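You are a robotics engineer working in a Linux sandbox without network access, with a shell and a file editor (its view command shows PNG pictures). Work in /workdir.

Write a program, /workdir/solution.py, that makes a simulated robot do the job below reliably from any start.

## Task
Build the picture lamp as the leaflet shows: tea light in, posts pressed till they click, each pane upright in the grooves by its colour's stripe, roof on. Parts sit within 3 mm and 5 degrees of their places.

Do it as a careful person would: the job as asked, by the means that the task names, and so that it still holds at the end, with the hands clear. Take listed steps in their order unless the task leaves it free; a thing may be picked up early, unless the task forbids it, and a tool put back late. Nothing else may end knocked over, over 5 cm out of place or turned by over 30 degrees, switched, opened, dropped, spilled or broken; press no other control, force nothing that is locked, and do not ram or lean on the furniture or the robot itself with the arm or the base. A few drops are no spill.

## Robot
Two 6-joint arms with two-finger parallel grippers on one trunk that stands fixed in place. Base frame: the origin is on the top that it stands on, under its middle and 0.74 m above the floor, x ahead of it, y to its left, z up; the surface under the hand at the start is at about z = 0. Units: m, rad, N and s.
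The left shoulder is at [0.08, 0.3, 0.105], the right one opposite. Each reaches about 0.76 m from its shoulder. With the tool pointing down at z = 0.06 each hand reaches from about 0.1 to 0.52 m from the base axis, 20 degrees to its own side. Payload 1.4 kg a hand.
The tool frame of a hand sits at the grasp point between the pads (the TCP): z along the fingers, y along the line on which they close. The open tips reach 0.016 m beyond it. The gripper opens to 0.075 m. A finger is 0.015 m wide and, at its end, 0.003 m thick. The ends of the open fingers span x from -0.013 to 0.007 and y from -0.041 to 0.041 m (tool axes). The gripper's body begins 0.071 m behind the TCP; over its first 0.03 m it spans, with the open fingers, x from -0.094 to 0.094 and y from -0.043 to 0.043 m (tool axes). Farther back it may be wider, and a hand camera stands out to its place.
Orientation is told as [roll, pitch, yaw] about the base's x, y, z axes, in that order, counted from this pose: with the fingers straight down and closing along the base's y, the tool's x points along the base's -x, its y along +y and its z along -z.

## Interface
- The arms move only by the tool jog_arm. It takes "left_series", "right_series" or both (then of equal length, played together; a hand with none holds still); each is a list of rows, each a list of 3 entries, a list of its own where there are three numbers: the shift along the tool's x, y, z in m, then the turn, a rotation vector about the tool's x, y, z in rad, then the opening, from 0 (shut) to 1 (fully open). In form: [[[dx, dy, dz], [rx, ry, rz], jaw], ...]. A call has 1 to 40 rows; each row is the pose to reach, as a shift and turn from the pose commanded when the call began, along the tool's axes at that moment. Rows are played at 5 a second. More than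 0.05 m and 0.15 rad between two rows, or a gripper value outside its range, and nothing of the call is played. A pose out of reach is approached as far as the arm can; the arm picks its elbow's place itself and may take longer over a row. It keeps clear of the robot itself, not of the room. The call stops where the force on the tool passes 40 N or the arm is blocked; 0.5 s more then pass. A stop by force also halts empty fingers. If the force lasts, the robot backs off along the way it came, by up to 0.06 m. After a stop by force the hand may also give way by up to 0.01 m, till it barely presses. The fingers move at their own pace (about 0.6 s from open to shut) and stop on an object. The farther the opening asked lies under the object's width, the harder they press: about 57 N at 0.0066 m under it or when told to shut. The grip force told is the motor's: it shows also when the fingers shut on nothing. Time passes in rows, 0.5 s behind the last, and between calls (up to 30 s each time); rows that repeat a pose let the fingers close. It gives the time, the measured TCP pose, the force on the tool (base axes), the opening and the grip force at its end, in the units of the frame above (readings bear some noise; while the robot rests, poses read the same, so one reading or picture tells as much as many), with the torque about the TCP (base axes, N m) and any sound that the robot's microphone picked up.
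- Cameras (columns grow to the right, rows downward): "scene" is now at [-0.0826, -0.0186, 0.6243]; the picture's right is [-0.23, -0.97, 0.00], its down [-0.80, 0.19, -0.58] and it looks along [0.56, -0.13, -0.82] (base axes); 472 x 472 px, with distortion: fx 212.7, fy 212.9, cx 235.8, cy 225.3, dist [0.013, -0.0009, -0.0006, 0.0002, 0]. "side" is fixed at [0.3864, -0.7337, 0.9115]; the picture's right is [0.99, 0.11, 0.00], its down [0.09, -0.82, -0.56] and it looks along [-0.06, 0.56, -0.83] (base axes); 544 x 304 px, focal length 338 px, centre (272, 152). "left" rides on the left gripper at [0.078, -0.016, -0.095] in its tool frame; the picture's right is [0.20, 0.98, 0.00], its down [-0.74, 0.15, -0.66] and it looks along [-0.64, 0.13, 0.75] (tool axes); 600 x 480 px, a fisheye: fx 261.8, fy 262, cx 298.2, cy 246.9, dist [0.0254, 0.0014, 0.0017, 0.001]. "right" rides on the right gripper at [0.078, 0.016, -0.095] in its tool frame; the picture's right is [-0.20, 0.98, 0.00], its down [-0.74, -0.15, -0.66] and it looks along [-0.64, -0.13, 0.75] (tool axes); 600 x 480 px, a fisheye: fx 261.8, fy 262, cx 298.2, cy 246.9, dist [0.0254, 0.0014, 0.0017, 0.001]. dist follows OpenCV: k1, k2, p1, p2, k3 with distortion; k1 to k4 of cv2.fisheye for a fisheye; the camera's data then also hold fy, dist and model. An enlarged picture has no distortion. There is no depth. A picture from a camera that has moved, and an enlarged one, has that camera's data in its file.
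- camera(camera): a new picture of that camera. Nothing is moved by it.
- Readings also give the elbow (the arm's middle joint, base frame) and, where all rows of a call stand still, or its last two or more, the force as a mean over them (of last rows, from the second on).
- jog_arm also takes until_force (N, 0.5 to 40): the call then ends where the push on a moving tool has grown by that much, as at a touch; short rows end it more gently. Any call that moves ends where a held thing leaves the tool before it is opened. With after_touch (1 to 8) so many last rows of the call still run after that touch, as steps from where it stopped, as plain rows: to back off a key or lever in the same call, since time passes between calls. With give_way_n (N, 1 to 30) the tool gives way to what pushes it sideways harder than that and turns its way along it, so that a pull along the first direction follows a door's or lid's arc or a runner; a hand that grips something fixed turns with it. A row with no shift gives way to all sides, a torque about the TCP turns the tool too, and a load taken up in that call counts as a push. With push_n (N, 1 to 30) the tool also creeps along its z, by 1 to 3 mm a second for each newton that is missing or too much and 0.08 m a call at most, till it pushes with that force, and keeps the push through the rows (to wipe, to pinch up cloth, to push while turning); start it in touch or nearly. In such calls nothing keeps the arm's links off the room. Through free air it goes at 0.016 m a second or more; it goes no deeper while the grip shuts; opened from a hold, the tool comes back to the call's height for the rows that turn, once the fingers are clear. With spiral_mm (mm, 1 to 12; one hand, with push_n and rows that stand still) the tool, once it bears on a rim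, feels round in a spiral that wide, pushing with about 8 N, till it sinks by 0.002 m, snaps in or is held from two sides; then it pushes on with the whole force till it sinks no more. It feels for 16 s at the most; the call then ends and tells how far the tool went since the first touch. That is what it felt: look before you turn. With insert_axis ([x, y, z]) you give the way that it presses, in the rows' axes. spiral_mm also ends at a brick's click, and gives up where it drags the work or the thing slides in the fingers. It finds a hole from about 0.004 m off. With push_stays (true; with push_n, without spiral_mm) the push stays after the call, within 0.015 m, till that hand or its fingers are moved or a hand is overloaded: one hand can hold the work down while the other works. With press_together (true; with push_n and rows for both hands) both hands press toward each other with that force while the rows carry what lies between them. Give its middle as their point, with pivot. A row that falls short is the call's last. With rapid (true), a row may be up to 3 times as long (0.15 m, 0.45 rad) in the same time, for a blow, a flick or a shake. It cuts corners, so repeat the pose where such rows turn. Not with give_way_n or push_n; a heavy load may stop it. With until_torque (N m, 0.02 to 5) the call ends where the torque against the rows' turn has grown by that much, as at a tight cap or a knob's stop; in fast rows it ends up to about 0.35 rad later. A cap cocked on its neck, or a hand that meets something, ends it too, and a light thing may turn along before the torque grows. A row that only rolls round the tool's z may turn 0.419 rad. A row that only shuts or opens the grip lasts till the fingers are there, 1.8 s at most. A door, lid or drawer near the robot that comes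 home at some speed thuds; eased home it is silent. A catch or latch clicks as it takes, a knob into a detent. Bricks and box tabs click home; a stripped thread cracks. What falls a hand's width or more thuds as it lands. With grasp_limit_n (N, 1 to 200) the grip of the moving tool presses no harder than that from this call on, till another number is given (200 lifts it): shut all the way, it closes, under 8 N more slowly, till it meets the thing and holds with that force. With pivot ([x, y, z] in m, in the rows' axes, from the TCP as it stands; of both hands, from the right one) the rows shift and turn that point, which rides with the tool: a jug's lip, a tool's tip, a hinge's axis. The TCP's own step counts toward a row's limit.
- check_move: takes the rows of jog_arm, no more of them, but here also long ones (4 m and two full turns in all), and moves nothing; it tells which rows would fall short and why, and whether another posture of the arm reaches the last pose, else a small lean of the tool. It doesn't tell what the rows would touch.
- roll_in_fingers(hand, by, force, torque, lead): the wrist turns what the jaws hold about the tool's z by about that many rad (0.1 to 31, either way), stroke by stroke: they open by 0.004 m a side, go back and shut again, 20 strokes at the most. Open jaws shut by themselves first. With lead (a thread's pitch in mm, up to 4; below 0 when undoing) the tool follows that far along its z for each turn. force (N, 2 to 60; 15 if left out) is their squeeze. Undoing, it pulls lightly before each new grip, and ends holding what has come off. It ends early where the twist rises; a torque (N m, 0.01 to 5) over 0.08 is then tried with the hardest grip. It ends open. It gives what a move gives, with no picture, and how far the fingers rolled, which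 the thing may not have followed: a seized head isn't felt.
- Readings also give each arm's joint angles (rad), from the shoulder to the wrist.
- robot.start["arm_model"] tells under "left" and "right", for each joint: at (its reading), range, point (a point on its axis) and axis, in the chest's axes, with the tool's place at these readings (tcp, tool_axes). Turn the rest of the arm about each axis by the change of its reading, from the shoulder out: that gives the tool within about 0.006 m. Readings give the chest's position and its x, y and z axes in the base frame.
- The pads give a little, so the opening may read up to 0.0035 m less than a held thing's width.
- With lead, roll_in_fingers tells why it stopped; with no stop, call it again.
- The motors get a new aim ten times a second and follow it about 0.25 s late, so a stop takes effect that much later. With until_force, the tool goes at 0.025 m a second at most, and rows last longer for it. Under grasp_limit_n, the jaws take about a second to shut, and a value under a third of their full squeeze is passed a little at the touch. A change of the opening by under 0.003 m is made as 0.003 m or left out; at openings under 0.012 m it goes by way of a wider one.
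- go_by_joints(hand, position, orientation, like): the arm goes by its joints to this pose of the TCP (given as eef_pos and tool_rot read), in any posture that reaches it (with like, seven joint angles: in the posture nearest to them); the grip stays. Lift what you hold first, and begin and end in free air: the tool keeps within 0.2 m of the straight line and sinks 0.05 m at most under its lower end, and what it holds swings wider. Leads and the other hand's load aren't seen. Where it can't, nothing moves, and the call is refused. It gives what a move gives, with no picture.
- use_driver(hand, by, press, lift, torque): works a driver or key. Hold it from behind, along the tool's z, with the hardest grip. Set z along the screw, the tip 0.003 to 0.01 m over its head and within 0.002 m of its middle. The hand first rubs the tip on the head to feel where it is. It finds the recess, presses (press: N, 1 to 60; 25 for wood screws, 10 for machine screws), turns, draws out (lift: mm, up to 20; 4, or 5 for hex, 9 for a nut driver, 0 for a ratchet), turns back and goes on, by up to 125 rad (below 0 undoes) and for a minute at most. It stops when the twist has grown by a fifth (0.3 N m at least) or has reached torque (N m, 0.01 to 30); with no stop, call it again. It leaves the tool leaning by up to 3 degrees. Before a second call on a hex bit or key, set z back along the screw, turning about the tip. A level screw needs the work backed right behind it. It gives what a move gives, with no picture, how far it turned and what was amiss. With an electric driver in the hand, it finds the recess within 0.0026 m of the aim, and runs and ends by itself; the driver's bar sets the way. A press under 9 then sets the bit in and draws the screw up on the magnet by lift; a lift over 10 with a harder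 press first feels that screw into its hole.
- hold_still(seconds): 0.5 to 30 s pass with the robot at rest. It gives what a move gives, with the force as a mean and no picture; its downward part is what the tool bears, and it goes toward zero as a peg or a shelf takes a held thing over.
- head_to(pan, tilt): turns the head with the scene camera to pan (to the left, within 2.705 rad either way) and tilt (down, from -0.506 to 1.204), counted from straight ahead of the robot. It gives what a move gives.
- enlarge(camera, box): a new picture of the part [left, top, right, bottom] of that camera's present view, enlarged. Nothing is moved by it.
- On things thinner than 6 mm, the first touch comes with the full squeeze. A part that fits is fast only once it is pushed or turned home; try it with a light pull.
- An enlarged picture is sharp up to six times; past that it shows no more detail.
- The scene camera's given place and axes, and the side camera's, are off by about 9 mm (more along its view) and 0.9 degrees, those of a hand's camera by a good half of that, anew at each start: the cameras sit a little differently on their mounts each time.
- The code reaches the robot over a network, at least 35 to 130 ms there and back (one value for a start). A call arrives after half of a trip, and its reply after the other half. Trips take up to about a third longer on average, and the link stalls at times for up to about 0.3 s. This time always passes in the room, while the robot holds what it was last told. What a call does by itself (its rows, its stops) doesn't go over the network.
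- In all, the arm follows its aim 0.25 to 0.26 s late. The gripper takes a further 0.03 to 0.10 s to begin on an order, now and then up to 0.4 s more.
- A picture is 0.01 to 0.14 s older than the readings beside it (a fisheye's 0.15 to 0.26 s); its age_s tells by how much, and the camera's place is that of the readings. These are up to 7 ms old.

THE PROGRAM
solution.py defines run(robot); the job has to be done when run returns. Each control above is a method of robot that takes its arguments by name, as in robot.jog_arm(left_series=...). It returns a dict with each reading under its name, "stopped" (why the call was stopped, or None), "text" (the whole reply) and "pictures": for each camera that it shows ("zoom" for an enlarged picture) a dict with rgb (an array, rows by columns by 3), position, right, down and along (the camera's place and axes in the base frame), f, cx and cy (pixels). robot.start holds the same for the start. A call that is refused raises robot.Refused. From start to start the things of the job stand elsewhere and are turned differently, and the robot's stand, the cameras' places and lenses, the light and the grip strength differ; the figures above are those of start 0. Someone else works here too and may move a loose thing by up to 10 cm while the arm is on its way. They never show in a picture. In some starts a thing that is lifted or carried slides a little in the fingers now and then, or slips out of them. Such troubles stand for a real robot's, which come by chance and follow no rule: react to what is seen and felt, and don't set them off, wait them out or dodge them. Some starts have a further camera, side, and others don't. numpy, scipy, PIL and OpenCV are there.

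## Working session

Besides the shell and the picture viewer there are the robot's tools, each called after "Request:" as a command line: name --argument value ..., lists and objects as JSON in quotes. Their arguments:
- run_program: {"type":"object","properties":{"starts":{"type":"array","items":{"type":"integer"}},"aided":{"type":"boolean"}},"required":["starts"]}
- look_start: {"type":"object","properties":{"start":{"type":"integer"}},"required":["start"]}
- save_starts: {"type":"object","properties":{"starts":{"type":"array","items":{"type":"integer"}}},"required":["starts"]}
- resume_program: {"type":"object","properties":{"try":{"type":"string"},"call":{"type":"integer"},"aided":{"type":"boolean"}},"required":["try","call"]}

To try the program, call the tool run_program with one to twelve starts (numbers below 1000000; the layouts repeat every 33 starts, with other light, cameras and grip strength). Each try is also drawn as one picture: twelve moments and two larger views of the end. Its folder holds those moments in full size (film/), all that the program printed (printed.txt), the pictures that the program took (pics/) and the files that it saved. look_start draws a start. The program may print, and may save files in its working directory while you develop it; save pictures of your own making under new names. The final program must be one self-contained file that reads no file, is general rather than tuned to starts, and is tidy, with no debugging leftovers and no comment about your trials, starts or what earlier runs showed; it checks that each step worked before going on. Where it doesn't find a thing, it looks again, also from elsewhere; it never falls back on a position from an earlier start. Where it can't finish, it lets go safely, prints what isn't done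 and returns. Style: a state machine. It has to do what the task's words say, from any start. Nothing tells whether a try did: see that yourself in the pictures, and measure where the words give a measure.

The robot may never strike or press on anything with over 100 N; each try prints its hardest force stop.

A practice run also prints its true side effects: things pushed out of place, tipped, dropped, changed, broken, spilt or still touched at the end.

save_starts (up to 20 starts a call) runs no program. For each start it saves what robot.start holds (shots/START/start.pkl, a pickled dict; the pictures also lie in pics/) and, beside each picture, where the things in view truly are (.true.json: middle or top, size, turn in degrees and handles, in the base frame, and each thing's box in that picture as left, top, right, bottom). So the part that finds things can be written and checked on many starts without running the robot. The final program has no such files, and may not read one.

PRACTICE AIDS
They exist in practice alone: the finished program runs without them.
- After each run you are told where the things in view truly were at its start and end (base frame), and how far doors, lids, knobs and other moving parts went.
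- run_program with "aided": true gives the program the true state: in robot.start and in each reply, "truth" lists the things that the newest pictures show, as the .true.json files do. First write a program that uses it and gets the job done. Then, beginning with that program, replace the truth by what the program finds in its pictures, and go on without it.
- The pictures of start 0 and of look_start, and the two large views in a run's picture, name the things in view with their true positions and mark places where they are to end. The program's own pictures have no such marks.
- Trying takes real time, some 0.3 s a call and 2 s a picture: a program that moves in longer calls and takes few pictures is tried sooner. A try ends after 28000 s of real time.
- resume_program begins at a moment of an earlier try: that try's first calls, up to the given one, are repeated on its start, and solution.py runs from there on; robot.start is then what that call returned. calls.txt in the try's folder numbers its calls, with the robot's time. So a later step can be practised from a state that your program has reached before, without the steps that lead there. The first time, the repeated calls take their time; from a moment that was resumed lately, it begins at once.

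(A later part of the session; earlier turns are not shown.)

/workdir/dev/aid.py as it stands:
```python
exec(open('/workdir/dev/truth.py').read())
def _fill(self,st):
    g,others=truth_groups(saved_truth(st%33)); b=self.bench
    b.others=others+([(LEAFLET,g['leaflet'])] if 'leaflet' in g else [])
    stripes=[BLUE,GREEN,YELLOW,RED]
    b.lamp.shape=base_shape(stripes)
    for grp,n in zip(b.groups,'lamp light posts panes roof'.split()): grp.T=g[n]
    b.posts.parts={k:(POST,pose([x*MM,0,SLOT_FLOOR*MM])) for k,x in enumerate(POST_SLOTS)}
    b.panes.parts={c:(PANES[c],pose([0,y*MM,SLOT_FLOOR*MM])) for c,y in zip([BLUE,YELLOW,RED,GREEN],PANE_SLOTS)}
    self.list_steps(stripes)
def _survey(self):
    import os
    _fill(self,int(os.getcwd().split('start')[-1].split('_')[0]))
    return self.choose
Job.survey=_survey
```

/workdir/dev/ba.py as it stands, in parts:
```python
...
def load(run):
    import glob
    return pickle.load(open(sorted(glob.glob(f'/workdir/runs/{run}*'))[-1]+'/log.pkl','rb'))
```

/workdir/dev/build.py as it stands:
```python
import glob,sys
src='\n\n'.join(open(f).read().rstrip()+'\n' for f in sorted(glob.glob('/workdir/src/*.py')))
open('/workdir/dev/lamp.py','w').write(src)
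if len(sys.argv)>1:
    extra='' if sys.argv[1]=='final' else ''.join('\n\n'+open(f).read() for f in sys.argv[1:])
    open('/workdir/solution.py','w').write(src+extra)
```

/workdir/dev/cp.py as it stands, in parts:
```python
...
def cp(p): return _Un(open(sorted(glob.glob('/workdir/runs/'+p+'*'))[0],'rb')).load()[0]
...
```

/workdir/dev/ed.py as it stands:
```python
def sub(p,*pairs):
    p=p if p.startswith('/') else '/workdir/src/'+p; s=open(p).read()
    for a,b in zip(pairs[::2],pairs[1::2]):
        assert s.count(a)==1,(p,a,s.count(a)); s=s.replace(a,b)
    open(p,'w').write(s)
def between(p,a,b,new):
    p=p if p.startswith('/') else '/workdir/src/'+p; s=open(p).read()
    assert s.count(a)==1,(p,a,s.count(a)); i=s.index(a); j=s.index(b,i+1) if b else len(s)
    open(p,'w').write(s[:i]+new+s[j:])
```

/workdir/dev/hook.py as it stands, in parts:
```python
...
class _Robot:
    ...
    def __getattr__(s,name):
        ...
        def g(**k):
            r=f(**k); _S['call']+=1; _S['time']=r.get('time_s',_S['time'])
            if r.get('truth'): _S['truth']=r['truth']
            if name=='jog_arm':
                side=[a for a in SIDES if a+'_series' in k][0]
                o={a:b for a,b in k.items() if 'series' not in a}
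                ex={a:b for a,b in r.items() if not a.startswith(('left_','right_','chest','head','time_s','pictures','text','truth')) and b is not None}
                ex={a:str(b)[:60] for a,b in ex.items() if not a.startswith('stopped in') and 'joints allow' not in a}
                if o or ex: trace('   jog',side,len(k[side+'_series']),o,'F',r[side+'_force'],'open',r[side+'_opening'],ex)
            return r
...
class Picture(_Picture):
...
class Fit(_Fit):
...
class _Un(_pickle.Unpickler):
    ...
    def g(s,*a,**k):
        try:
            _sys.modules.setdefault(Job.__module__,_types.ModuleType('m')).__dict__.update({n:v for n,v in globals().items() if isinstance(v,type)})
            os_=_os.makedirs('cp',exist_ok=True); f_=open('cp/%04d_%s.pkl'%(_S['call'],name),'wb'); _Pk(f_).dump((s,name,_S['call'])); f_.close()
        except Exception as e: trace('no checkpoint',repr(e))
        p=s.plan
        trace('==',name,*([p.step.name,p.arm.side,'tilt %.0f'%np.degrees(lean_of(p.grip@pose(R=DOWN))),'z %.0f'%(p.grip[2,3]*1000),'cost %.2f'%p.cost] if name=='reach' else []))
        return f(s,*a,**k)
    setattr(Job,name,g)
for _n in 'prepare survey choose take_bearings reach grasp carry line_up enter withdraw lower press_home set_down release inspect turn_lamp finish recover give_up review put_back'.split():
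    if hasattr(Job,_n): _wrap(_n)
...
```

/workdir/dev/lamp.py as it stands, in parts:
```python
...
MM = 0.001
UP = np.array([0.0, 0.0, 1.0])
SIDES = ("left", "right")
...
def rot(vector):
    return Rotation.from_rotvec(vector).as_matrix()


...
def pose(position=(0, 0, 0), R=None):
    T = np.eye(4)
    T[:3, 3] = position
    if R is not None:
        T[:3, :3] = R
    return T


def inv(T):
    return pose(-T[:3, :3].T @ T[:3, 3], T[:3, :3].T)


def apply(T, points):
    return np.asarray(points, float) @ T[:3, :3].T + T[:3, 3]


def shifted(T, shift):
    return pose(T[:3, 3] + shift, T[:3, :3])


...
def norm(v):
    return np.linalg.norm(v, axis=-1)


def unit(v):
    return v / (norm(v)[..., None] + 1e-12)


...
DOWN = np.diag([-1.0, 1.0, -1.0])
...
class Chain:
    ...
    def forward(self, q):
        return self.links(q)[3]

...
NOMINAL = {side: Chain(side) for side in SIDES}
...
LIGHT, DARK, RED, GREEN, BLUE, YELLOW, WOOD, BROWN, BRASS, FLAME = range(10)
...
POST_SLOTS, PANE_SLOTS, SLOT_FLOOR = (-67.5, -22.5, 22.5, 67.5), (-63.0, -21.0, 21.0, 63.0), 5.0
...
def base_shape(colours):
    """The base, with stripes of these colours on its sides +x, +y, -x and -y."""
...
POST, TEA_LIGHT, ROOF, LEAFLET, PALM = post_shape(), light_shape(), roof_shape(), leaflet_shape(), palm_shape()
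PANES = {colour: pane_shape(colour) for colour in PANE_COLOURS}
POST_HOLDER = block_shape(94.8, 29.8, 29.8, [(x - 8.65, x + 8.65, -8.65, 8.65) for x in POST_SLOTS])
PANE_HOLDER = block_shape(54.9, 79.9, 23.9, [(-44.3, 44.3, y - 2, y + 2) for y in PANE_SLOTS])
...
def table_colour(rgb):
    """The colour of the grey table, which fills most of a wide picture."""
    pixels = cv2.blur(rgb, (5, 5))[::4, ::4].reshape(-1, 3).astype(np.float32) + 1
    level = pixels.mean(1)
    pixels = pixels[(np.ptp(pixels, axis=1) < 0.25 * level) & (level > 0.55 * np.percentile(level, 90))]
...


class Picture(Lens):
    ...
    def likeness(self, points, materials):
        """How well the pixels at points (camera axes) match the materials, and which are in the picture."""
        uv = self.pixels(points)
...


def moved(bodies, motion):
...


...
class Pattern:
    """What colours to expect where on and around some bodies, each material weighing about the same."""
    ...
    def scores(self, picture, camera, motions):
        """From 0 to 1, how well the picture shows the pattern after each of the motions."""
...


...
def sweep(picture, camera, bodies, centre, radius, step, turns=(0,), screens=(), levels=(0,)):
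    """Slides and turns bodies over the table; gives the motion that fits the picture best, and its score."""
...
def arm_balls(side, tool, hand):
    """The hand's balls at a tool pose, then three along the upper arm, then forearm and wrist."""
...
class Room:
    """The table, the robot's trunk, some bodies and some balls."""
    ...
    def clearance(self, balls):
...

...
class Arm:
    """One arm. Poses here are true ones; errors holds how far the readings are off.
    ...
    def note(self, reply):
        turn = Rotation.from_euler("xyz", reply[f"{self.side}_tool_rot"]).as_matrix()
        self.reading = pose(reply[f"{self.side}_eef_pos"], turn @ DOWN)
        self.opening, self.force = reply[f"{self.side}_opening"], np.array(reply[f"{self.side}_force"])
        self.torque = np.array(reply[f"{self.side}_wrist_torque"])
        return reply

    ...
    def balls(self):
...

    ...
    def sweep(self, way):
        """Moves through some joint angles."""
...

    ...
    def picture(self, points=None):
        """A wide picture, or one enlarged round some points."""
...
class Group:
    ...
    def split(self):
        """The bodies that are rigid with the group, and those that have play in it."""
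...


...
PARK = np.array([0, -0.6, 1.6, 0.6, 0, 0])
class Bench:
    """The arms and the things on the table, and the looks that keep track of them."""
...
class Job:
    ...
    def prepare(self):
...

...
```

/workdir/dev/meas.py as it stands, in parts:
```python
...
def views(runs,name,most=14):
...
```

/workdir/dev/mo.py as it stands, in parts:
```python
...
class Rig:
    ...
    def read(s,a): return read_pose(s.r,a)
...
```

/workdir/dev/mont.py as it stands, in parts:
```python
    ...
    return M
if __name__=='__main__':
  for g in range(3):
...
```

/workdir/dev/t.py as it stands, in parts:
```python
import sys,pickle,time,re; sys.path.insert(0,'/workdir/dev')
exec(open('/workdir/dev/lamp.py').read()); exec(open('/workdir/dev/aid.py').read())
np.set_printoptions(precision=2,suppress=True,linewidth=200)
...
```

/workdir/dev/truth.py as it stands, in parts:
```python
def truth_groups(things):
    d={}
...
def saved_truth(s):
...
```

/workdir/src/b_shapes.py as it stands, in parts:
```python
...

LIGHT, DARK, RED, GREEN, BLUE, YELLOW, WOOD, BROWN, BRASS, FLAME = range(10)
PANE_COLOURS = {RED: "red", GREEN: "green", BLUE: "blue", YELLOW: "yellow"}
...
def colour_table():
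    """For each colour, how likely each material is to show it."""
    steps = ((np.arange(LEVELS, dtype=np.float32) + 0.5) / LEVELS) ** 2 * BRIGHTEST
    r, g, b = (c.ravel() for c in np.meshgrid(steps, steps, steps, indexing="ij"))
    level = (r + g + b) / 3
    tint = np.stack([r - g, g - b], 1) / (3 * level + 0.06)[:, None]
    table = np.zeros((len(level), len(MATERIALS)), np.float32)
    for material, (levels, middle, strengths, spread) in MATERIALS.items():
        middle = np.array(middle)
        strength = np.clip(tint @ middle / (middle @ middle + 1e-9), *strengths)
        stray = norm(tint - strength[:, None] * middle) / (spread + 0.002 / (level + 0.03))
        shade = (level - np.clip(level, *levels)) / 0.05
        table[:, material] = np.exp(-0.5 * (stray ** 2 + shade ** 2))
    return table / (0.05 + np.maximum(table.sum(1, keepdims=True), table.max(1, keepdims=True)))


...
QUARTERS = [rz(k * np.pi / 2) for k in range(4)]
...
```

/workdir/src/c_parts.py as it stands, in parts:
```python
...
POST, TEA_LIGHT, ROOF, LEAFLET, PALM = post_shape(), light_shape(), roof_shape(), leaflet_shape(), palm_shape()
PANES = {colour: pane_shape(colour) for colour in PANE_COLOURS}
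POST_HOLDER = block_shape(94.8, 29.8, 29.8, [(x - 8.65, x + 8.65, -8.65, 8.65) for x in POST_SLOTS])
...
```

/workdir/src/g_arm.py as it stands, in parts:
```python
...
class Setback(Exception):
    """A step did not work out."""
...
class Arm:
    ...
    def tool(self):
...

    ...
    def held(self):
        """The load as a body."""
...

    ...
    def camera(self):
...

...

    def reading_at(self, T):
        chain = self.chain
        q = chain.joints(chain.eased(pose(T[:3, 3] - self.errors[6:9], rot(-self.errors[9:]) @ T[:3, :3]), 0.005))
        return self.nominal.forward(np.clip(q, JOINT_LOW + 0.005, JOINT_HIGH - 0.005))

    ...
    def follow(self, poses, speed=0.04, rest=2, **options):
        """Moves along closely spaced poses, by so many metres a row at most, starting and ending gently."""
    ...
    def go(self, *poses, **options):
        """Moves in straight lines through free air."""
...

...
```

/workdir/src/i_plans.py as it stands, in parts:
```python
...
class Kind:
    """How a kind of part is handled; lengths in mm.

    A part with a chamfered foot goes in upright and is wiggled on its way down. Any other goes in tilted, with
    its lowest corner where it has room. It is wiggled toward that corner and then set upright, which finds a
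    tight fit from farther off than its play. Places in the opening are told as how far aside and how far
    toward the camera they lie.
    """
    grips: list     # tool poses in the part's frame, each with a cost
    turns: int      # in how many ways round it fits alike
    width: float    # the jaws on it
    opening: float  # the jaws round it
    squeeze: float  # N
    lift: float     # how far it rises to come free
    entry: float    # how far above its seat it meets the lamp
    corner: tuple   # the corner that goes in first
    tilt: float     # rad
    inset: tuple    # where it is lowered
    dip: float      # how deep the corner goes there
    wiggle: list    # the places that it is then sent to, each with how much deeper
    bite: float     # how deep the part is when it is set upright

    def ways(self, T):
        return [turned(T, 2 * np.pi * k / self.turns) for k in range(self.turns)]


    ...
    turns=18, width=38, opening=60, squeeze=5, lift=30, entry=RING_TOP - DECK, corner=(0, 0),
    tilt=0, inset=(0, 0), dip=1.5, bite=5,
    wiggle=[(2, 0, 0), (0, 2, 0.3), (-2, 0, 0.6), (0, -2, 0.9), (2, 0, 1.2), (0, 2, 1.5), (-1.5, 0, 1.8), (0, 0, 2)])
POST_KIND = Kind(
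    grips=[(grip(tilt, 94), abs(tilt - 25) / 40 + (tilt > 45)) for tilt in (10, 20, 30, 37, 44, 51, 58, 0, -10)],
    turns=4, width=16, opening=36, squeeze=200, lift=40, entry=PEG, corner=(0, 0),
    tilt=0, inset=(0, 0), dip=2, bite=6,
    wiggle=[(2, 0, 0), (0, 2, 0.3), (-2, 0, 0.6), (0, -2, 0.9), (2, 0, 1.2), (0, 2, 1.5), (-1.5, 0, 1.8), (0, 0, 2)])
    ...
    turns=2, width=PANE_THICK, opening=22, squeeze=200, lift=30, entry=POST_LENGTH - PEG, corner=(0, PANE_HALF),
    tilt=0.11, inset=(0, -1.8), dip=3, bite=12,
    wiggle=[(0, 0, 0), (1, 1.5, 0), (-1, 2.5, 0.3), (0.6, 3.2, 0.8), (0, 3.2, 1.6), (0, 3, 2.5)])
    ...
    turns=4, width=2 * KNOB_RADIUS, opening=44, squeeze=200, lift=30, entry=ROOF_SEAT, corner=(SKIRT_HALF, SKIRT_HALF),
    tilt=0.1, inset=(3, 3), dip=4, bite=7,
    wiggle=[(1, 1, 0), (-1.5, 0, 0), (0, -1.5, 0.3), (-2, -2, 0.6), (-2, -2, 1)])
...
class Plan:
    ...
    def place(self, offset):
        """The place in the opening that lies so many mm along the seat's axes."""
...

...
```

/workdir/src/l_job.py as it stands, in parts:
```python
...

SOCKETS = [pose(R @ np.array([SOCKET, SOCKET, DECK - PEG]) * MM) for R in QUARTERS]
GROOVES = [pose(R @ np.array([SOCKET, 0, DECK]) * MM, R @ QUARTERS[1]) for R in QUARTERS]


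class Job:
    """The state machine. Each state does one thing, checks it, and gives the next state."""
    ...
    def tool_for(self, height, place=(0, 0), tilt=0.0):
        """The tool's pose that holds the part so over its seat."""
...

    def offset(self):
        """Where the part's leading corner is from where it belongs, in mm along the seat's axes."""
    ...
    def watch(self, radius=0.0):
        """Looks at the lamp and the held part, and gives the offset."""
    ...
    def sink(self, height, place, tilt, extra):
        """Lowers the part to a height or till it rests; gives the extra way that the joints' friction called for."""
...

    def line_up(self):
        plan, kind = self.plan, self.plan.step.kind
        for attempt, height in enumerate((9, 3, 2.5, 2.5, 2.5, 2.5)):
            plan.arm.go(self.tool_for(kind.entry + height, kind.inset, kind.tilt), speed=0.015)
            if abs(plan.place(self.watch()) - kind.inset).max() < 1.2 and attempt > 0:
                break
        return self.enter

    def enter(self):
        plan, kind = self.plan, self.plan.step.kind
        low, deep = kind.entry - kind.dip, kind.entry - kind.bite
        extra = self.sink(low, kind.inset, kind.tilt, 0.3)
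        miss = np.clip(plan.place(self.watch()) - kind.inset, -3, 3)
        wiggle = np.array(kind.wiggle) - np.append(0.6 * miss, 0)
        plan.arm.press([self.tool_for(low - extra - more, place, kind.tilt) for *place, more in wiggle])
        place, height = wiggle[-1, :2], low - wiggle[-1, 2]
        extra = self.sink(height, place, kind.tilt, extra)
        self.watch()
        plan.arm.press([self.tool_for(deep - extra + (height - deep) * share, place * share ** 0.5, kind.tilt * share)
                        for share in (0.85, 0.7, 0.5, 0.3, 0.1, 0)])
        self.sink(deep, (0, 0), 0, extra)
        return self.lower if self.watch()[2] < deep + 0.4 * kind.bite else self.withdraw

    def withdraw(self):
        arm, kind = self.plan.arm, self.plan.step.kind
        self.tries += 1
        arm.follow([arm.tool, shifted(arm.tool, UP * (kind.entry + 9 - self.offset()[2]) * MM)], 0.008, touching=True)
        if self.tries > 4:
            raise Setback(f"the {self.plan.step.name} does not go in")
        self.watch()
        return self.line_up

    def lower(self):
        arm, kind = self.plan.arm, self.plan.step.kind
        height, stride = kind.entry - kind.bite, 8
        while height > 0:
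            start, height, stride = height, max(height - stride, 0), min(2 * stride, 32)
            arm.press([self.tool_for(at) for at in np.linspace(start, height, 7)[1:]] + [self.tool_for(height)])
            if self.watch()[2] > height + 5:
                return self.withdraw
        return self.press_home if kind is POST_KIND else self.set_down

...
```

```bash
cd /workdir && cat > /tmp/e.py <<'EOF'
exec(open('/workdir/dev/ed.py').read())
between('l_job.py','    def line_up(self):','        wiggle = np.array(kind.wiggle)','''    def inset(self):
        """Where the part is lowered; a little elsewhere after each miss."""
        return np.add(self.plan.step.kind.inset, RETRY_PLACES[self.tries])

    def line_up(self):
        plan, kind = self.plan, self.plan.step.kind
        for height in [9] * (self.tries == 0) + [2.5] + [2] * 5:
            plan.arm.go(self.tool_for(kind.entry + height, self.inset(), kind.tilt), speed=0.015)
            if abs(plan.place(self.watch()) - self.inset()).max() < kind.aim and height < 3:
                break
        return self.enter

    def enter(self):
        plan, kind = self.plan, self.plan.step.kind
        low, deep = kind.entry - kind.dip, kind.entry - kind.bite
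        extra = self.sink(low, self.inset(), kind.tilt, 0.3)
        miss = np.clip(plan.place(self.watch()) - self.inset(), -3, 3)
        if self.offset()[2] > kind.entry - 0.4:
            return self.withdraw
''')
between('l_job.py','    def withdraw(self):','    def lower(self):','''    def withdraw(self):
        """Lifts a part that has not gone in. Having stood on the rim, it has shown its distance from the camera."""
        arm, kind = self.plan.arm, self.plan.step.kind
        above = self.offset()[2] - kind.entry
        if kind is POST_KIND:
            ray = unit(arm.held[1][:3, 3] - arm.camera[:3, 3])
            arm.shift_load(ray * -0.7 * np.clip(above, -4, 4) * MM / ray[2])
        arm.follow([arm.tool, shifted(arm.tool, UP * (9 - above) * MM)], 0.008, touching=True)
        self.tries += 1
        if self.tries == len(RETRY_PLACES):
            raise Setback(f"the {self.plan.step.name} does not go in")
        self.watch()
        return self.line_up

''')
sub('l_job.py','''for R in QUARTERS]


class Job''','''for R in QUARTERS]
RETRY_PLACES = [(0, 0), (0, 0), (0, 0.8), (0, -0.8), (0.8, 0), (-0.8, 0), (0, 1.6), (0, -1.6), (0, 0)]


class Job''')
sub('g_arm.py','''    def reading_at(self, T):''','''    def shift_load(self, shift):
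        """Notes that the load is truly so far from where it was thought to be."""
        shift = shift @ self.tool[:3, :3]
        self.load, self.grasped = (self.load[0], shifted(self.load[1], shift)), shifted(self.grasped, shift)

    def reading_at(self, T):''')
sub('i_plans.py','''    dip: float      #''','''    aim: float      # how well it has to be lined up with that place
    dip: float      #''','inset=(0, 0), dip=1.5','inset=(0, 0), aim=1, dip=1.5','inset=(0, 0), dip=2, bite=6','inset=(0, 0.5), aim=0.7, dip=2, bite=6',
'inset=(0, -1.8), dip','inset=(0, -1.8), aim=1.2, dip','inset=(3, 3), dip','inset=(3, 3), aim=1.5, dip')
sub('b_shapes.py','WOOD, BROWN, BRASS, FLAME = range(10)','WOOD, BROWN, BRASS, FLAME, PAINT = range(11)',
'''    return table / (0.05 + np.maximum(table.sum(1, keepdims=True), table.max(1, keepdims=True)))''',
'''    table /= 0.05 + table.sum(1, keepdims=True)
    return np.column_stack([table, table[:, list(PANE_COLOURS)].sum(1)])''',
'''how likely each material is to show it."""''','''how likely each material is to show it; PAINT is any of the panes' colours."""''')
sub('c_parts.py','for colour in PANE_COLOURS}','for colour in (*PANE_COLOURS, PAINT)}')
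EOF
python3 /tmp/e.py; cat > src/e_survey.py <<'EOF'
# ---------------------------------------------------------------- the view from the head

HEAD_TILT = 0.95


def stitched(tiles):
    """One picture made of enlarged ones that were taken from the same place."""
    f = tiles[len(tiles) // 2]["f"]
    spans = np.array([(np.array([[0, 0], tile["rgb"].shape[1::-1]]) - [tile["cx"], tile["cy"]]) * f / tile["f"]
                      for tile in tiles])
    low = spans[:, 0].min(0)
    size = tuple((spans[:, 1].max(0) - low).astype(int).tolist())
    rgb = np.zeros((*size[::-1], 3), np.uint8)
    for tile, span in zip(tiles, spans):
        scale = f / tile["f"]
        warp = np.column_stack([np.eye(2) * scale, span[0] - low + (scale - 1) / 2])
        cv2.warpAffine(tile["rgb"], warp, size, rgb, borderMode=cv2.BORDER_TRANSPARENT)
    return {**tiles[0], "rgb": rgb, "f": f, "fy": f, "cx": -low[0], "cy": -low[1]}
EOF
python3 dev/build.py dev/aid.py dev/hook.py; cat > /tmp/v.py <<'EOF'
exec(open('/workdir/dev/cp.py').read())
ims=[]
for s in (35,38,57,63):
    d=pickle.load(open(f'/workdir/runs/028_start{s}/views.pkl','rb')); pan,wide,tiles=d['views'][0]
    if s==35: print([(t['f'],t.get('fy'),t['cx'],t['cy'],t['rgb'].shape) for t in tiles])
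    im=stitched(tiles)['rgb']; print(im.shape,table_colour(wide['rgb']),table_colour(im)); ims.append(cv2.resize(im[:,:,::-1],(760,510),interpolation=cv2.INTER_AREA))
cv2.imwrite('/workdir/out/a.png',np.vstack([np.hstack(ims[:2]),np.hstack(ims[2:])]))
EOF
python3 /tmp/v.py
```

```text
[(609.9, None, 690.2, 484.1, (472, 472, 3)), (604.4, None, 236.9, 482.4, (472, 472, 3)), (609.9, None, -216.0, 484.1, (472, 472, 3)), (607.8, None, 688.8, 30.3, (472, 472, 3)), (604.4, None, 236.9, 31.1, (472, 472, 3)), (607.8, None, -214.7, 30.3, (472, 472, 3))]
(928, 1375, 3) [158.91 155.02 152.84] [152.35 149.69 148.95]
(928, 1376, 3) [165.65 163.01 161.29] [162.46 160.02 158.44]
(927, 1376, 3) [160.7  154.88 151.46] [153.25 147.65 144.15]
(927, 1376, 3) [161.36 152.33 142.93] [159.19 152.   144.76]
```

View /workdir/out/a.png

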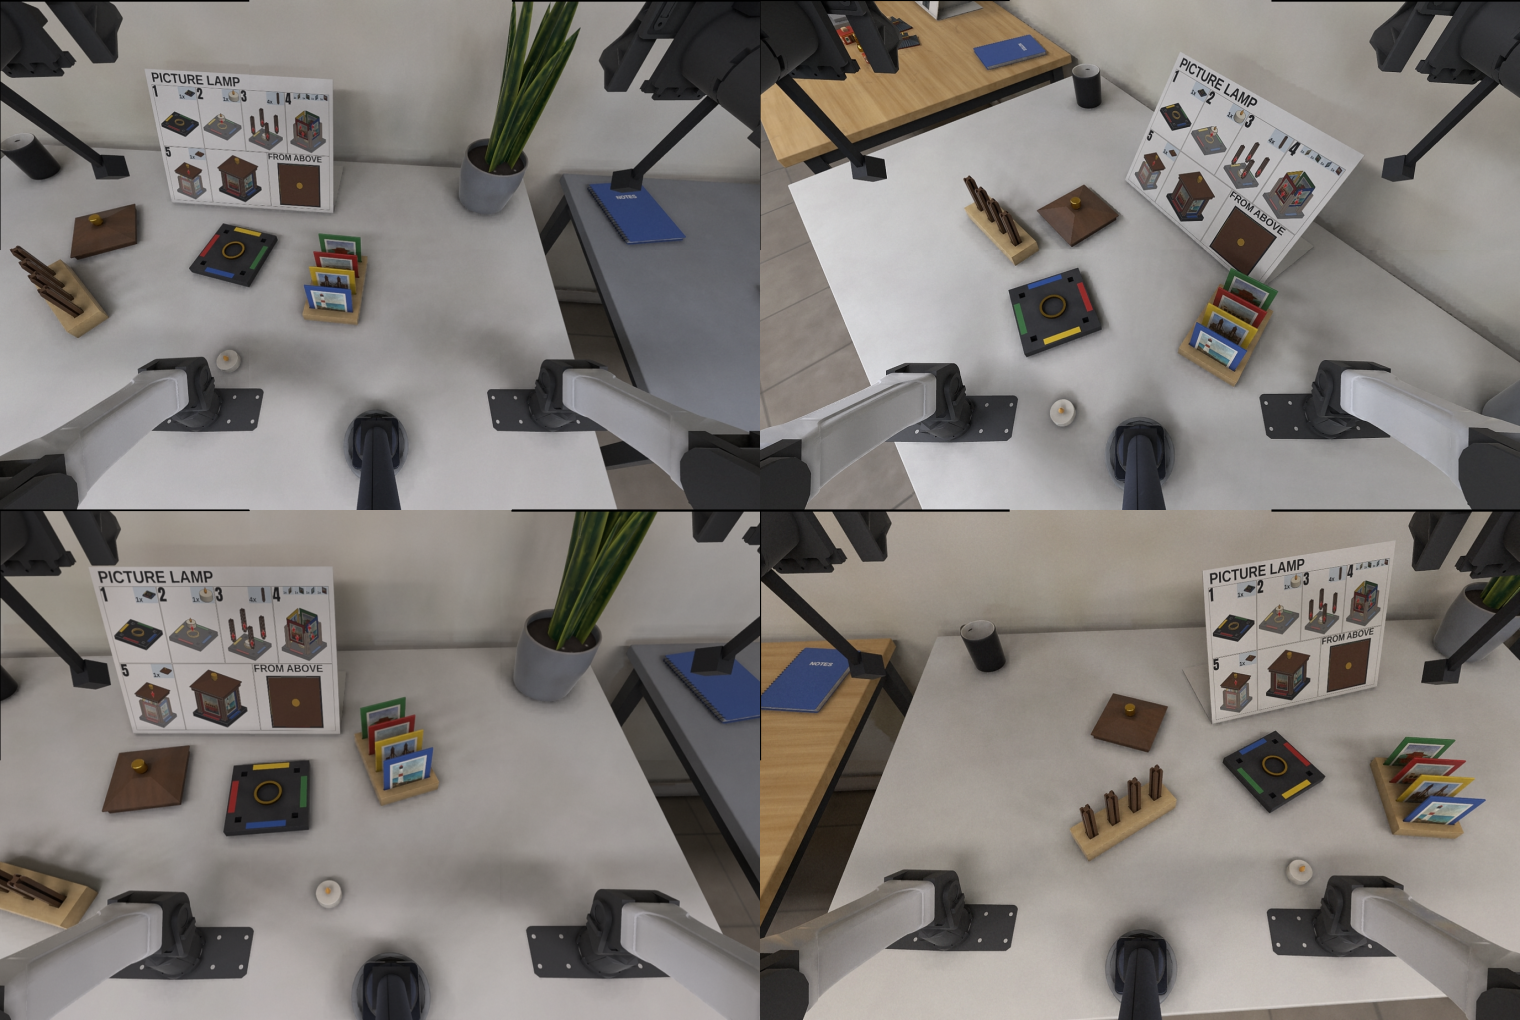

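```bash
cd /workdir && cat >> src/e_survey.py <<'EOF'


def head_view(robot, pan):
    """A sharp picture of the table, with the head turned so far."""
    robot.head_to(pan=float(pan), tilt=HEAD_TILT)
    size = len(robot.start["pictures"]["scene"]["rgb"]) - 1
    boxes = [np.array([u, v, u + 0.342, v + 0.342]) * size for v in (0.128, 0.457) for u in (0, 0.329, 0.658)]
    data = stitched([robot.enlarge(camera="scene", box=box.round().astype(int).tolist())["pictures"]["zoom"]
                     for box in boxes])
    return Picture(data, table_colour(data["rgb"]))


def likely_places(picture, bodies):
    """The places on the table round which all the colours of some bodies gather, the likeliest first."""
    step = 0.003
    table = np.stack(np.meshgrid(np.arange(-0.1, 0.85, step), np.arange(-0.9, 0.9, step), 0), -1)[:, :, 0]
    points = np.vstack([apply(T, shape.faces[:, :3]) for shape, T in bodies])
    materials = np.concatenate([shape.faces[:, 6] for shape, _ in bodies]).astype(int)
    merit = np.ones(table.shape[:2])
    for material in set(materials) - {LIGHT}:
        own = points[materials == material]
        like, inside = picture.likeness(apply(inv(picture.T), table + UP * own[:, 2].mean()), material)
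        near, far = (cv2.GaussianBlur(like * inside, (0, 0), share * norm(own.std(0)) / step) for share in (0.7, 1.8))
        merit *= np.maximum(near - far, 0)
    least = 0.15 * merit.max()
    while merit.max() > least:
        place = table[np.unravel_index(merit.argmax(), merit.shape)]
        merit[norm(table - place) < 0.06] = 0
        yield place


def find(picture, bodies, screens=()):
    """Seeks some bodies, given in a frame that stands on the table; gives how well they fit and that frame's pose."""
    camera, best = picture.T, (0.0, None)
    for place in itertools.islice(likely_places(picture, bodies), 5):
        T = pose(place)
        for radius, step, turns in ((0.04, 0.005, np.radians(range(0, 360, 12))), (0.008, 0.002, np.radians([-6, -3, 0, 3, 6]))):
            T = sweep(picture, camera, moved(bodies, T), T[:3, 3], radius, step, turns, screens)[0] @ T
        fit = Fit([picture], camera, moved(bodies, T), [0.008] * 3 + [0.012, 0.012, 0.05], screens, (6, 4, 2.5, 2))
        T = fit.motion @ T
        score = Pattern(moved(bodies, T), camera[:3, 3], screens).scores(picture, camera, np.eye(4)[None])[0]
        DBG.append((T, fit.support, fit.count, score))
        if score * fit.support > best[0]:
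            best = score * fit.support, T
    return best
EOF
python3 dev/build.py dev/aid.py dev/hook.py; cat > dev/survey_test.py <<'EOF'
exec(open('/workdir/dev/cp.py').read()); exec(open('/workdir/dev/truth.py').read()); import time
I=np.eye(4)
B=dict(lamp=[(base_shape([PAINT]*4),I)],light=[(TEA_LIGHT,I)],posts=[(POST_HOLDER,I)]+[(POST,pose([x*MM,0,.005])) for x in POST_SLOTS],panes=[(PANE_HOLDER,I)]+[(PANES[PAINT],pose([0,y*MM,.005])) for y in PANE_SLOTS],roof=[(ROOF,I)])
for r in sorted(glob.glob('/workdir/runs/028_*')):
    s=int(r.split('start')[1]); g,_=truth_groups(saved_truth(s%33)); d=pickle.load(open(r+'/views.pkl','rb'))
    for v in map(int,sys.argv[1]):
        pan,wide,tiles=d['views'][v]; data=stitched(tiles); p=Picture(data,table_colour(data['rgb'])); out=[]; t=time.time()
        for k,b in B.items():
            DBG=[]; find(p,b); e=[norm((T-g[k])[:2,3])*1000 for T,*_ in DBG]
            ok=[(x[1]*x[3],i) for i,x in enumerate(DBG) if e[i]<42]; bad=[(x[1]*x[3],i) for i,x in enumerate(DBG) if e[i]>=42]
            f=lambda i:'%02.0f,%02.0f'%(DBG[i][1]*99,DBG[i][3]*99)
            out.append(('#%d %2.0fmm %s'%(max(ok)[1],e[max(ok)[1]],f(max(ok)[1])) if ok else '--MISSED-----')+(' x'+f(max(bad)[1]) if bad else '       '))
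        print(s,v,' | '.join(out),'%.0fs'%(time.time()-t),flush=True)
EOF
python3 dev/survey_test.py 0
```

```text
33 0 #0  3mm 93,81 x13,48 | #0  7mm 77,76 x23,71 | #0  2mm 80,77 x72,66 | #4  5mm 80,78 x24,52 | #0  3mm 93,82 x28,49 10s
35 0 #0 11mm 93,82 x27,48 | #0 12mm 87,82 x29,72 | #1 13mm 78,84 x55,68 | #3 10mm 80,85 x59,62 | #0 19mm 93,80 x20,59 10s
38 0 #0  9mm 93,82 x10,50 | #1  9mm 86,82 x26,72 | #0 10mm 77,82 x37,63 | #2 12mm 86,86 x18,51 | #0 10mm 97,81 x47,60 10s
41 0 #4 14mm 99,80 x18,48 | #1 17mm 99,82 x36,72 | #0 14mm 90,80 x65,71 | --MISSED----- x17,59 | #0 18mm 97,81 x35,54 10s
49 0 #1  8mm 92,85 x12,54 | #0  6mm 71,81 x29,70 | #0  6mm 89,84 x63,73 | #4 12mm 73,80 x11,62 | #0  3mm 96,81 x29,51 10s
53 0 #0  6mm 98,83 x21,46 | #0  8mm 98,81 x27,72 | #1  5mm 89,81 x25,56 | #2  8mm 86,84 x20,51 | #0  5mm 97,81 x28,54 9s
55 0 #0 22mm 96,81 x19,59 | #1 18mm 91,82 x22,65 | #0 21mm 88,82 x65,71 | #0 22mm 82,85 x22,53 | #0 19mm 96,82 x39,58 10s
57 0 #4 14mm 98,83 x26,53 | #0 13mm 94,83 x24,72 | #2 13mm 65,64 x32,61 | #4 14mm 77,81 x13,52 | #0 11mm 85,81 x25,52 10s
63 0 #0 15mm 97,85 x14,51 | #0 17mm 95,83 x23,72 | #0 18mm 86,84 x62,70 | #3 10mm 73,79 x15,62 | #0 21mm 96,82 x28,52 10s
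65 0 #2  4mm 98,80 x12,50 | #1  5mm 84,81 x23,72 | #1  3mm 79,82 x29,52 | #1  4mm 86,80 x13,53 | #0  5mm 96,80 x50,62 10s
```

```bash
cd /workdir && cat > /tmp/e.py <<'EOF'
exec(open('/workdir/dev/ed.py').read())
between('e_survey.py','def likely_places(','def find(','''def likely_places(picture, bodies):
    """The places round which all the colours of some bodies gather amid the table's grey, the likeliest first."""
    step = 0.003
    table = np.stack(np.meshgrid(np.arange(-0.1, 0.85, step), np.arange(-0.9, 0.9, step), 0), -1)[:, :, 0]
    points = np.vstack([apply(T, shape.faces[:, :3]) for shape, T in bodies])
    materials = np.concatenate([shape.faces[:, 6] for shape, _ in bodies]).astype(int)

    def density(material, height, radius):
        like, inside = picture.likeness(apply(inv(picture.T), table + UP * height), material)
        return cv2.GaussianBlur(np.where(inside, like, material == LIGHT), (0, 0), radius / step)

    merit = density(LIGHT, 0, 0.08) ** 3
    for material in set(materials) - {LIGHT}:
        height, radius = points[materials == material, 2].mean(), norm(points[materials == material].std(0))
        near, far = (density(material, height, share * radius) for share in (0.7, 1.8))
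        merit *= np.maximum(near - 1.5 * far, 0) / (near + 0.1)
    least = 0.02 * merit.max()
    while merit.max() > least:
        place = table[np.unravel_index(merit.argmax(), merit.shape)]
        merit[norm(table - place) < 0.06] = 0
        yield place


''')
sub('e_survey.py','bodies), 5):','bodies), 12):','''            best = score * fit.support, T
''','''            best = score * fit.support, T
        if best[0] > SURE:
            break
''','HEAD_TILT = 0.95','HEAD_TILT, SURE = 0.95, 0.55')
EOF
python3 /tmp/e.py; python3 dev/build.py dev/aid.py dev/hook.py; (python3 dev/survey_test.py 0 > /tmp/a.txt &  python3 dev/survey_test.py 12 > /tmp/b.txt; wait; cat /tmp/a.txt /tmp/b.txt | sed 's/  */ /g')
```

```text
33 0 #5 3mm 93,81 x13,51 | #0 7mm 77,76 | #5 2mm 80,78 x36,52 | #1 5mm 80,78 | #1 3mm 93,82 x28,49 8s
35 0 #5 11mm 93,82 x19,47 | #0 12mm 87,82 | #1 12mm 77,83 x24,50 | #1 10mm 80,85 x59,62 | #2 17mm 95,80 x20,59 6s
38 0 #6 9mm 93,82 x17,50 | #0 9mm 86,82 | #1 9mm 77,80 | #2 12mm 86,85 x15,48 | #2 10mm 97,81 x47,60 6s
41 0 #3 14mm 99,79 x15,50 | #0 17mm 99,82 | #0 14mm 90,80 | #1 9mm 75,73 x55,61 | #0 18mm 97,81 4s
49 0 #5 8mm 92,85 x18,49 | #0 6mm 71,81 | #1 6mm 89,83 x31,53 | #1 12mm 73,80 x48,61 | #0 3mm 96,81 5s
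53 0 #5 6mm 98,83 x16,56 | #0 8mm 98,81 | #2 5mm 89,80 x25,48 | #0 8mm 86,84 | #2 5mm 97,81 x28,54 6s
55 0 #5 22mm 96,81 x19,59 | #0 18mm 91,82 | #1 21mm 88,82 x63,64 | #1 22mm 82,85 x56,65 | #0 19mm 96,82 5s
57 0 #3 14mm 98,84 x14,47 | #0 13mm 94,83 | #2 13mm 65,64 x31,59 | #1 14mm 77,81 x56,61 | #1 11mm 85,81 x19,62 8s
63 0 #4 15mm 97,85 x13,54 | #0 17mm 95,83 | #1 18mm 87,84 x27,52 | #1 10mm 73,79 | #1 21mm 96,82 x14,45 4s
65 0 #8 5mm 97,80 x28,46 | #0 5mm 84,81 | #0 5mm 75,79 | #0 4mm 86,80 | #2 5mm 96,80 x51,62 4s
33 1 #4 4mm 88,83 x09,54 | #0 8mm 72,77 | #3 2mm 88,77 x40,53 | #1 6mm 74,74 | #2 3mm 94,80 x28,52 7s
33 2 #2 3mm 93,81 x07,47 | #0 6mm 76,75 | #4 3mm 80,79 x39,51 | #1 6mm 82,77 | #2 4mm 96,81 x44,50 7s
35 1 #3 11mm 93,81 x10,53 | #0 12mm 91,80 | #0 11mm 79,83 | #1 9mm 85,85 x63,63 | #2 13mm 85,79 x27,53 4s
35 2 #4 11mm 98,83 x15,48 | #0 12mm 93,82 | --MISSED----- x43,47 | #1 10mm 77,84 | --MISSED----- x33,46 14s
38 1 #2 10mm 90,82 x11,50 | #0 10mm 85,83 | #1 12mm 79,80 | #1 12mm 86,85 | #2 13mm 95,82 x45,61 4s
38 2 #2 7mm 93,84 x07,50 | #0 8mm 87,84 | #1 6mm 76,82 | #2 11mm 84,83 x16,47 | #3 8mm 92,80 x29,53 5s
41 1 #2 12mm 99,82 x08,57 | #0 15mm 99,82 | #0 13mm 89,81 | #2 7mm 72,74 x73,56 | #0 15mm 96,81 5s
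41 2 #3 16mm 99,79 x14,50 | #0 16mm 90,80 | #0 14mm 86,82 | #1 12mm 79,73 x55,62 | #0 19mm 95,80 3s
49 1 #5 9mm 97,87 x15,49 | #0 10mm 97,77 | #0 8mm 86,83 | --MISSED----- x17,48 | #1 6mm 93,81 x24,53 4s
49 2 #5 6mm 98,86 x18,53 | #0 2mm 67,79 x41,57 | #1 6mm 87,83 x40,48 | #1 10mm 80,80 x49,60 | #0 3mm 95,81 6s
53 1 #3 8mm 99,82 x15,56 | #0 10mm 91,82 | #2 5mm 89,79 x66,67 | #1 9mm 86,85 | #2 8mm 96,79 x30,52 4s
53 2 #3 5mm 95,84 x13,49 | #0 6mm 98,83 | --MISSED----- x30,49 | #0 7mm 85,85 | #8 2mm 92,59 x24,52 11s
55 1 #6 23mm 94,84 x19,56 | #0 20mm 96,83 | #1 24mm 87,80 x62,65 | #1 24mm 81,85 x53,66 | #2 20mm 95,81 x19,45 4s
55 2 #4 21mm 94,83 x15,49 | #0 19mm 90,82 | #1 21mm 81,84 | #1 19mm 80,82 x61,63 | #0 20mm 91,82 4s
57 1 #4 14mm 99,83 x21,55 | #0 14mm 93,84 | #1 14mm 76,84 | #1 14mm 74,82 x52,65 | #1 13mm 86,82 x21,60 4s
57 2 #2 15mm 99,84 x15,52 | #0 13mm 91,85 | --MISSED----- x33,47 | #1 13mm 78,83 | --MISSED----- x29,47 10s
63 1 #2 11mm 98,85 x20,51 | #0 12mm 88,86 | #0 14mm 86,82 | --MISSED----- x24,49 | #2 17mm 95,82 x30,48 4s
63 2 #3 20mm 93,85 x24,52 | #0 20mm 89,83 | #1 20mm 85,84 x39,51 | #1 14mm 77,80 | #1 24mm 93,80 x14,43 4s
65 1 #5 5mm 98,80 x26,49 | #0 6mm 91,80 | #0 8mm 75,80 | #0 4mm 72,83 | #3 6mm 89,82 x31,54 4s
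65 2 #5 4mm 98,79 x19,51 | #0 3mm 92,84 | #1 4mm 75,85 | #0 4mm 86,80 | #4 3mm 97,80 x35,61 6s
```

```bash
cd /workdir && cat > /tmp/v.py <<'EOF'
src=open('/workdir/dev/survey_test.py').read(); exec(src[:src.index('for r in')])
step=0.004
table = np.stack(np.meshgrid(np.arange(-0.1, 0.85, step), np.arange(-0.9, 0.9, step), 0), -1)[:, :, 0]
R=collections.defaultdict(list)
for r in sorted(glob.glob('/workdir/runs/028_*')):
    s=int(r.split('start')[1]); g,_=truth_groups(saved_truth(s%33)); d=pickle.load(open(r+'/views.pkl','rb'))
    data=stitched(d['views'][0][2]); picture=Picture(data,table_colour(data['rgb']))
    @functools.cache
    def density(material, height, radius):
        like, inside = picture.likeness(apply(inv(picture.T), table + UP * height), material)
        return cv2.GaussianBlur(np.where(inside, like, 0.7*(material == LIGHT)), (0, 0), radius / step)
    for k,bodies in B.items():
        points = np.vstack([apply(T, shape.faces[:, :3]) for shape, T in bodies]); materials = np.concatenate([shape.faces[:, 6] for shape, _ in bodies]).astype(int)
        for pw,sat,kf,nr in itertools.product((0,2,4),(0.3,10),(1,1.5),(0.5,0.7)):
            merit=np.clip((density(LIGHT,0,0.1)-0.49*density(LIGHT,0,0.07))/0.51,0,1)**pw
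            for material in set(materials) - {LIGHT}:
                height, radius = points[materials == material, 2].mean(), norm(points[materials == material].std(0))
                near, far = (density(material, height, share * radius) for share in (nr, 1.8))
                merit = merit*np.maximum(near - kf * far, 0) / (near + sat)
            for n in range(20):
                place = table[np.unravel_index(merit.argmax(), merit.shape)]; merit[norm(table - place) < 0.06] = 0
                if norm(place-g[k][:3,3])<0.045: break
            R[pw,sat,kf,nr].append(n)
for k,v in sorted(R.items(),key=lambda x:np.mean(x[1]))[:8]: print(k,np.mean(v),np.reshape(v,(-1,5)).max(0))
EOF
python3 /tmp/v.py
```

```text
(2, 10, 1, 0.7) 0.18 [0 1 2 1 0]
(2, 0.3, 1, 0.7) 0.24 [1 1 3 1 0]
(0, 0.3, 1, 0.7) 0.32 [1 1 2 6 0]
(4, 10, 1, 0.7) 0.32 [1 2 3 1 0]
(0, 10, 1, 0.7) 0.44 [1 2 2 5 0]
(4, 0.3, 1.5, 0.7) 0.52 [4 1 3 1 0]
(0, 10, 1.5, 0.7) 0.54 [ 1  1  2 19  0]
(4, 0.3, 1, 0.7) 0.54 [3 4 3 1 0]
```

```bash
cd /workdir && cat > /tmp/e.py <<'EOF'
exec(open('/workdir/dev/ed.py').read())
between('e_survey.py','def likely_places(',None,'''def likely_places(picture, camera, bodies):
    """The places where all the colours of some bodies gather, ringed by the table's grey; the likeliest first."""
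    step = 0.004
    table = np.stack(np.meshgrid(np.arange(-0.1, 0.85, step), np.arange(-0.9, 0.9, step), 0), -1)[:, :, 0]
    points = np.vstack([apply(T, shape.faces[:, :3]) for shape, T in bodies])
    materials = np.concatenate([shape.faces[:, 6] for shape, _ in bodies]).astype(int)

    def density(material, height, radius):
        like, inside = picture.likeness(apply(inv(camera), table + UP * height), material)
        return cv2.GaussianBlur(np.where(inside, like, 0.7 * (material == LIGHT)), (0, 0), radius / step)

    merit = np.clip(2 * density(LIGHT, 0, 0.1) - density(LIGHT, 0, 0.07), 0, 1) ** 2
    for material in set(materials) - {LIGHT}:
        height, radius = points[materials == material, 2].mean(), norm(points[materials == material].std(0))
        merit *= np.maximum(density(material, height, 0.7 * radius) - density(material, height, 1.8 * radius), 0)
    for _ in range(10):
        place = table[np.unravel_index(merit.argmax(), merit.shape)]
        merit[norm(table - place) < 0.05] = -1
        yield place


def find(picture, camera, bodies, screens=()):
    """Seeks some bodies, given in a frame that stands on the table; gives how well they fit, and that frame's pose."""
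    best = 0.0, None
    for place in likely_places(picture, camera, bodies):
        T = pose(place)
        for radius, step, turns in ((0.04, 0.005, range(0, 360, 12)), (0.008, 0.002, range(-6, 7, 3))):
            T = sweep(picture, camera, moved(bodies, T), T[:3, 3], radius, step, np.radians(turns), screens)[0] @ T
        fit = Fit([picture], camera, moved(bodies, T), [0.008] * 3 + [0.012, 0.012, 0.05], screens, (6, 4, 2.5, 2))
        T = fit.motion @ T
        score = Pattern(moved(bodies, T), camera[:3, 3], screens).scores(picture, camera, np.eye(4)[None])[0]
        if fit.count > 30 and score * fit.support > best[0]:
            best = score * fit.support, T
        if best[0] > SURE:
            break
    return best
''')
EOF
python3 /tmp/e.py; python3 dev/build.py dev/aid.py dev/hook.py
cat > dev/fake.py <<'EOF'
# kinematic dry run: clearance of the arms from things that the planner may not know
exec(open('/workdir/dev/cp.py').read()); exec(open('/workdir/dev/aid.py').read()); import time
trace=lambda *a: None; _six=six
class Fake:
    Refused=KeyError
    def __init__(s,st):
        s.start=pickle.load(open(f'/workdir/shots/{st}/start.pkl','rb')); s.log=[]; s.open={a:.075 for a in SIDES}
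        s.T={a:pose(s.start[a+'_eef_pos'],Rotation.from_euler('xyz',s.start[a+'_tool_rot']).as_matrix()@DOWN) for a in SIDES}
    def jog_arm(s,**k):
        a=[a for a in SIDES if a+'_series' in k][0]; T0=s.T[a]; arm=s.job.bench.arms[SIDES.index(a)]
        for d,r,j in k[a+'_series']:
            s.T[a]=T0@pose(d,rot(r)); s.log.append((a,s.T[a],arm.balls(),s.state))
        s.open[a]=j*.075 if j else s.job.plan.step.kind.width*MM
        return {a+'_eef_pos':s.T[a][:3,3],a+'_tool_rot':Rotation.from_matrix(s.T[a][:3,:3]@DOWN).as_euler('xyz'),a+'_opening':s.open[a],a+'_force':[0,0,0],a+'_wrist_torque':[0,0,0],'stopped':None,'heard':'snap' if s.state=='press_home' else None}
Arm.calibrate=lambda s: True
Bench.observe=lambda s,arm,*a,**k: s.belief.sighted.add(arm)
Bench.measure_part=lambda s,arm,p,g,n,*a: (g.parts[n][1],1.0)
Bench.measure_load=lambda *a: True
if __name__=='__main__':
  for st in map(int,sys.argv[1:]) if sys.argv[1:] else range(33):
    r=Fake(st); job=r.job=Job(r); r.state='prepare'; job.prepare(); _fill(job,st); b=job.bench; true=b.others; b.others=[]
    if hasattr(b,'fence_in'): b.fence_in()
    state=job.choose; t=time.time(); msg=''
    try:
        while state: r.state=state.__name__; state=state()
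    except Setback as e: msg='FAIL '+r.state+' '+str(e)
    out=[]
    for shape,T in true:
        room=Room([(shape,T)]); n=len(shape.blocks)
        for f in ('middle','axes','half','radius'): setattr(room,f,getattr(room,f)[:n])
        room.middle=room.middle+UP
        c=min((room.clearance(arm_balls(a,X,h)+[0,0,1,0]),s) for a,X,h,s in r.log)
        if c[0]<.09: out.append('%s %.0f %s'%('leaflet' if shape is LEAFLET else 'plant' if shape.high[2]>.2 else 'mug',c[0]*1000,c[1]))
    print(st,*out,msg,'%.0fs'%(time.time()-t),flush=True)
EOF
(python3 dev/fake.py $(seq 0 16) > /tmp/a.txt 2>&1 &  python3 dev/fake.py $(seq 17 32) > /tmp/b.txt 2>&1; wait; cat /tmp/a.txt /tmp/b.txt)
```

```text
0 leaflet -44 prepare  12s
1 leaflet 54 prepare  14s
2 plant -9 prepare leaflet 30 carry  11s
3 leaflet 54 grasp  15s
4 leaflet 54 enter  6s
5 leaflet -24 prepare  5s
6 leaflet 37 grasp  7s
7 plant 66 carry leaflet 35 prepare  4s
8 leaflet 29 carry  18s
9 leaflet 66 grasp  9s
10 leaflet 80 prepare  10s
11 leaflet 49 grasp  5s
12  10s
13 leaflet 43 grasp  4s
14 plant -34 reach leaflet -7 prepare  17s
15 plant 37 reach leaflet 17 prepare  5s
16 leaflet 28 carry  18s
17 leaflet 66 grasp  16s
18  7s
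19 leaflet 63 grasp  5s
20 plant 13 prepare leaflet 19 grasp  5s
21 leaflet 50 grasp  6s
22 leaflet 41 carry  11s
23 plant 36 prepare leaflet 32 grasp  5s
24 plant -1 prepare leaflet 38 grasp  8s
25  17s
26 leaflet 30 grasp  6s
27 leaflet 56 grasp  7s
28 plant 44 prepare leaflet 78 grasp  5s
29 leaflet 53 enter  6s
30  7s
31  8s
32 leaflet 59 enter  4s
```

```bash
cd /workdir && cat > /tmp/v.py <<'EOF'
__name__='x'; exec(open('/workdir/dev/fake.py').read())
for st in range(33):
    r=Fake(st); job=r.job=Job(r); r.state='prepare'; q0=[a.posture for a in job.bench.arms]; job.prepare(); _fill(job,st)
    for shape,T in job.bench.others:
        for i in range(len(shape.blocks)):
            room=Room([(shape,T)])
            for f in ('middle','axes','half','radius'): setattr(room,f,getattr(room,f)[i:i+1])
            room.middle=room.middle+UP
            for side in SIDES:
                L=[l for l in r.log if l[0]==side]
                c=[room.clearance(arm_balls(a,X,h)+[0,0,1,0]) for a,X,h,s in L]; k=np.argmin(c)
                if c[k]<.03:
                    balls=arm_balls(*L[k][:3]); j=np.argmin([room.clearance(b[None]+[0,0,1,0]) for b in balls])
                    print(st,side,'leaflet%d'%i if shape is LEAFLET else (shape.high-shape.low),T[:2,3],'first %.0f min %.0f last %.0f row %d/%d'%(c[0]*1000,c[k]*1000,c[-1]*1000,k,len(c)),'ball',j-len(L[k][2]),balls[j],'q0',q0[SIDES.index(side)][:4])
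print(NOMINAL['left'].forward(PARK)[:3,3])
EOF
python3 /tmp/v.py
```

```text
0 left leaflet1 [ 0.64 -0.06] first -44 min -44 last 47 row 0/21 ball 8 [0.48 0.3  0.31 0.04] q0 [-0.    0.43  1.27  1.44]
2 right [0.17 0.17 0.5 ] [ 0.6  -0.28] first -9 min -9 last 139 row 0/21 ball 8 [ 0.47 -0.21  0.31  0.04] q0 [0.21 0.43 1.28 1.43]
5 right leaflet1 [ 0.51 -0.17] first -24 min -24 last 104 row 0/23 ball 8 [ 0.32 -0.49  0.3   0.04] q0 [-0.63  0.01  1.8   1.33]
14 right [0.17 0.17 0.5 ] [ 0.1  -0.56] first 18 min 17 last 102 row 1/23 ball -19 [ 0.23 -0.5   0.19  0.01] q0 [-0.63  0.01  1.8   1.33]
14 right leaflet1 [ 0.51 -0.18] first -7 min -7 last 114 row 0/23 ball 8 [ 0.32 -0.49  0.3   0.04] q0 [-0.63  0.01  1.8   1.33]
15 right leaflet0 [ 0.63 -0.08] first 17 min 17 last 242 row 0/21 ball -15 [ 0.46 -0.27  0.22  0.02] q0 [0.   0.43 1.27 1.43]
15 right leaflet1 [ 0.63 -0.08] first 25 min 25 last 104 row 0/21 ball 8 [ 0.48 -0.3   0.31  0.04] q0 [0.   0.43 1.27 1.43]
20 right [0.17 0.17 0.5 ] [ 0.59 -0.32] first 13 min 13 last 124 row 0/21 ball -17 [ 0.46 -0.25  0.22  0.02] q0 [0.21 0.43 1.28 1.43]
24 right [0.17 0.17 0.5 ] [ 0.62 -0.35] first -1 min -1 last 160 row 0/21 ball 8 [ 0.48 -0.3   0.31  0.04] q0 [0.   0.44 1.27 1.44]
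[0.34 0.3  0.45]
```

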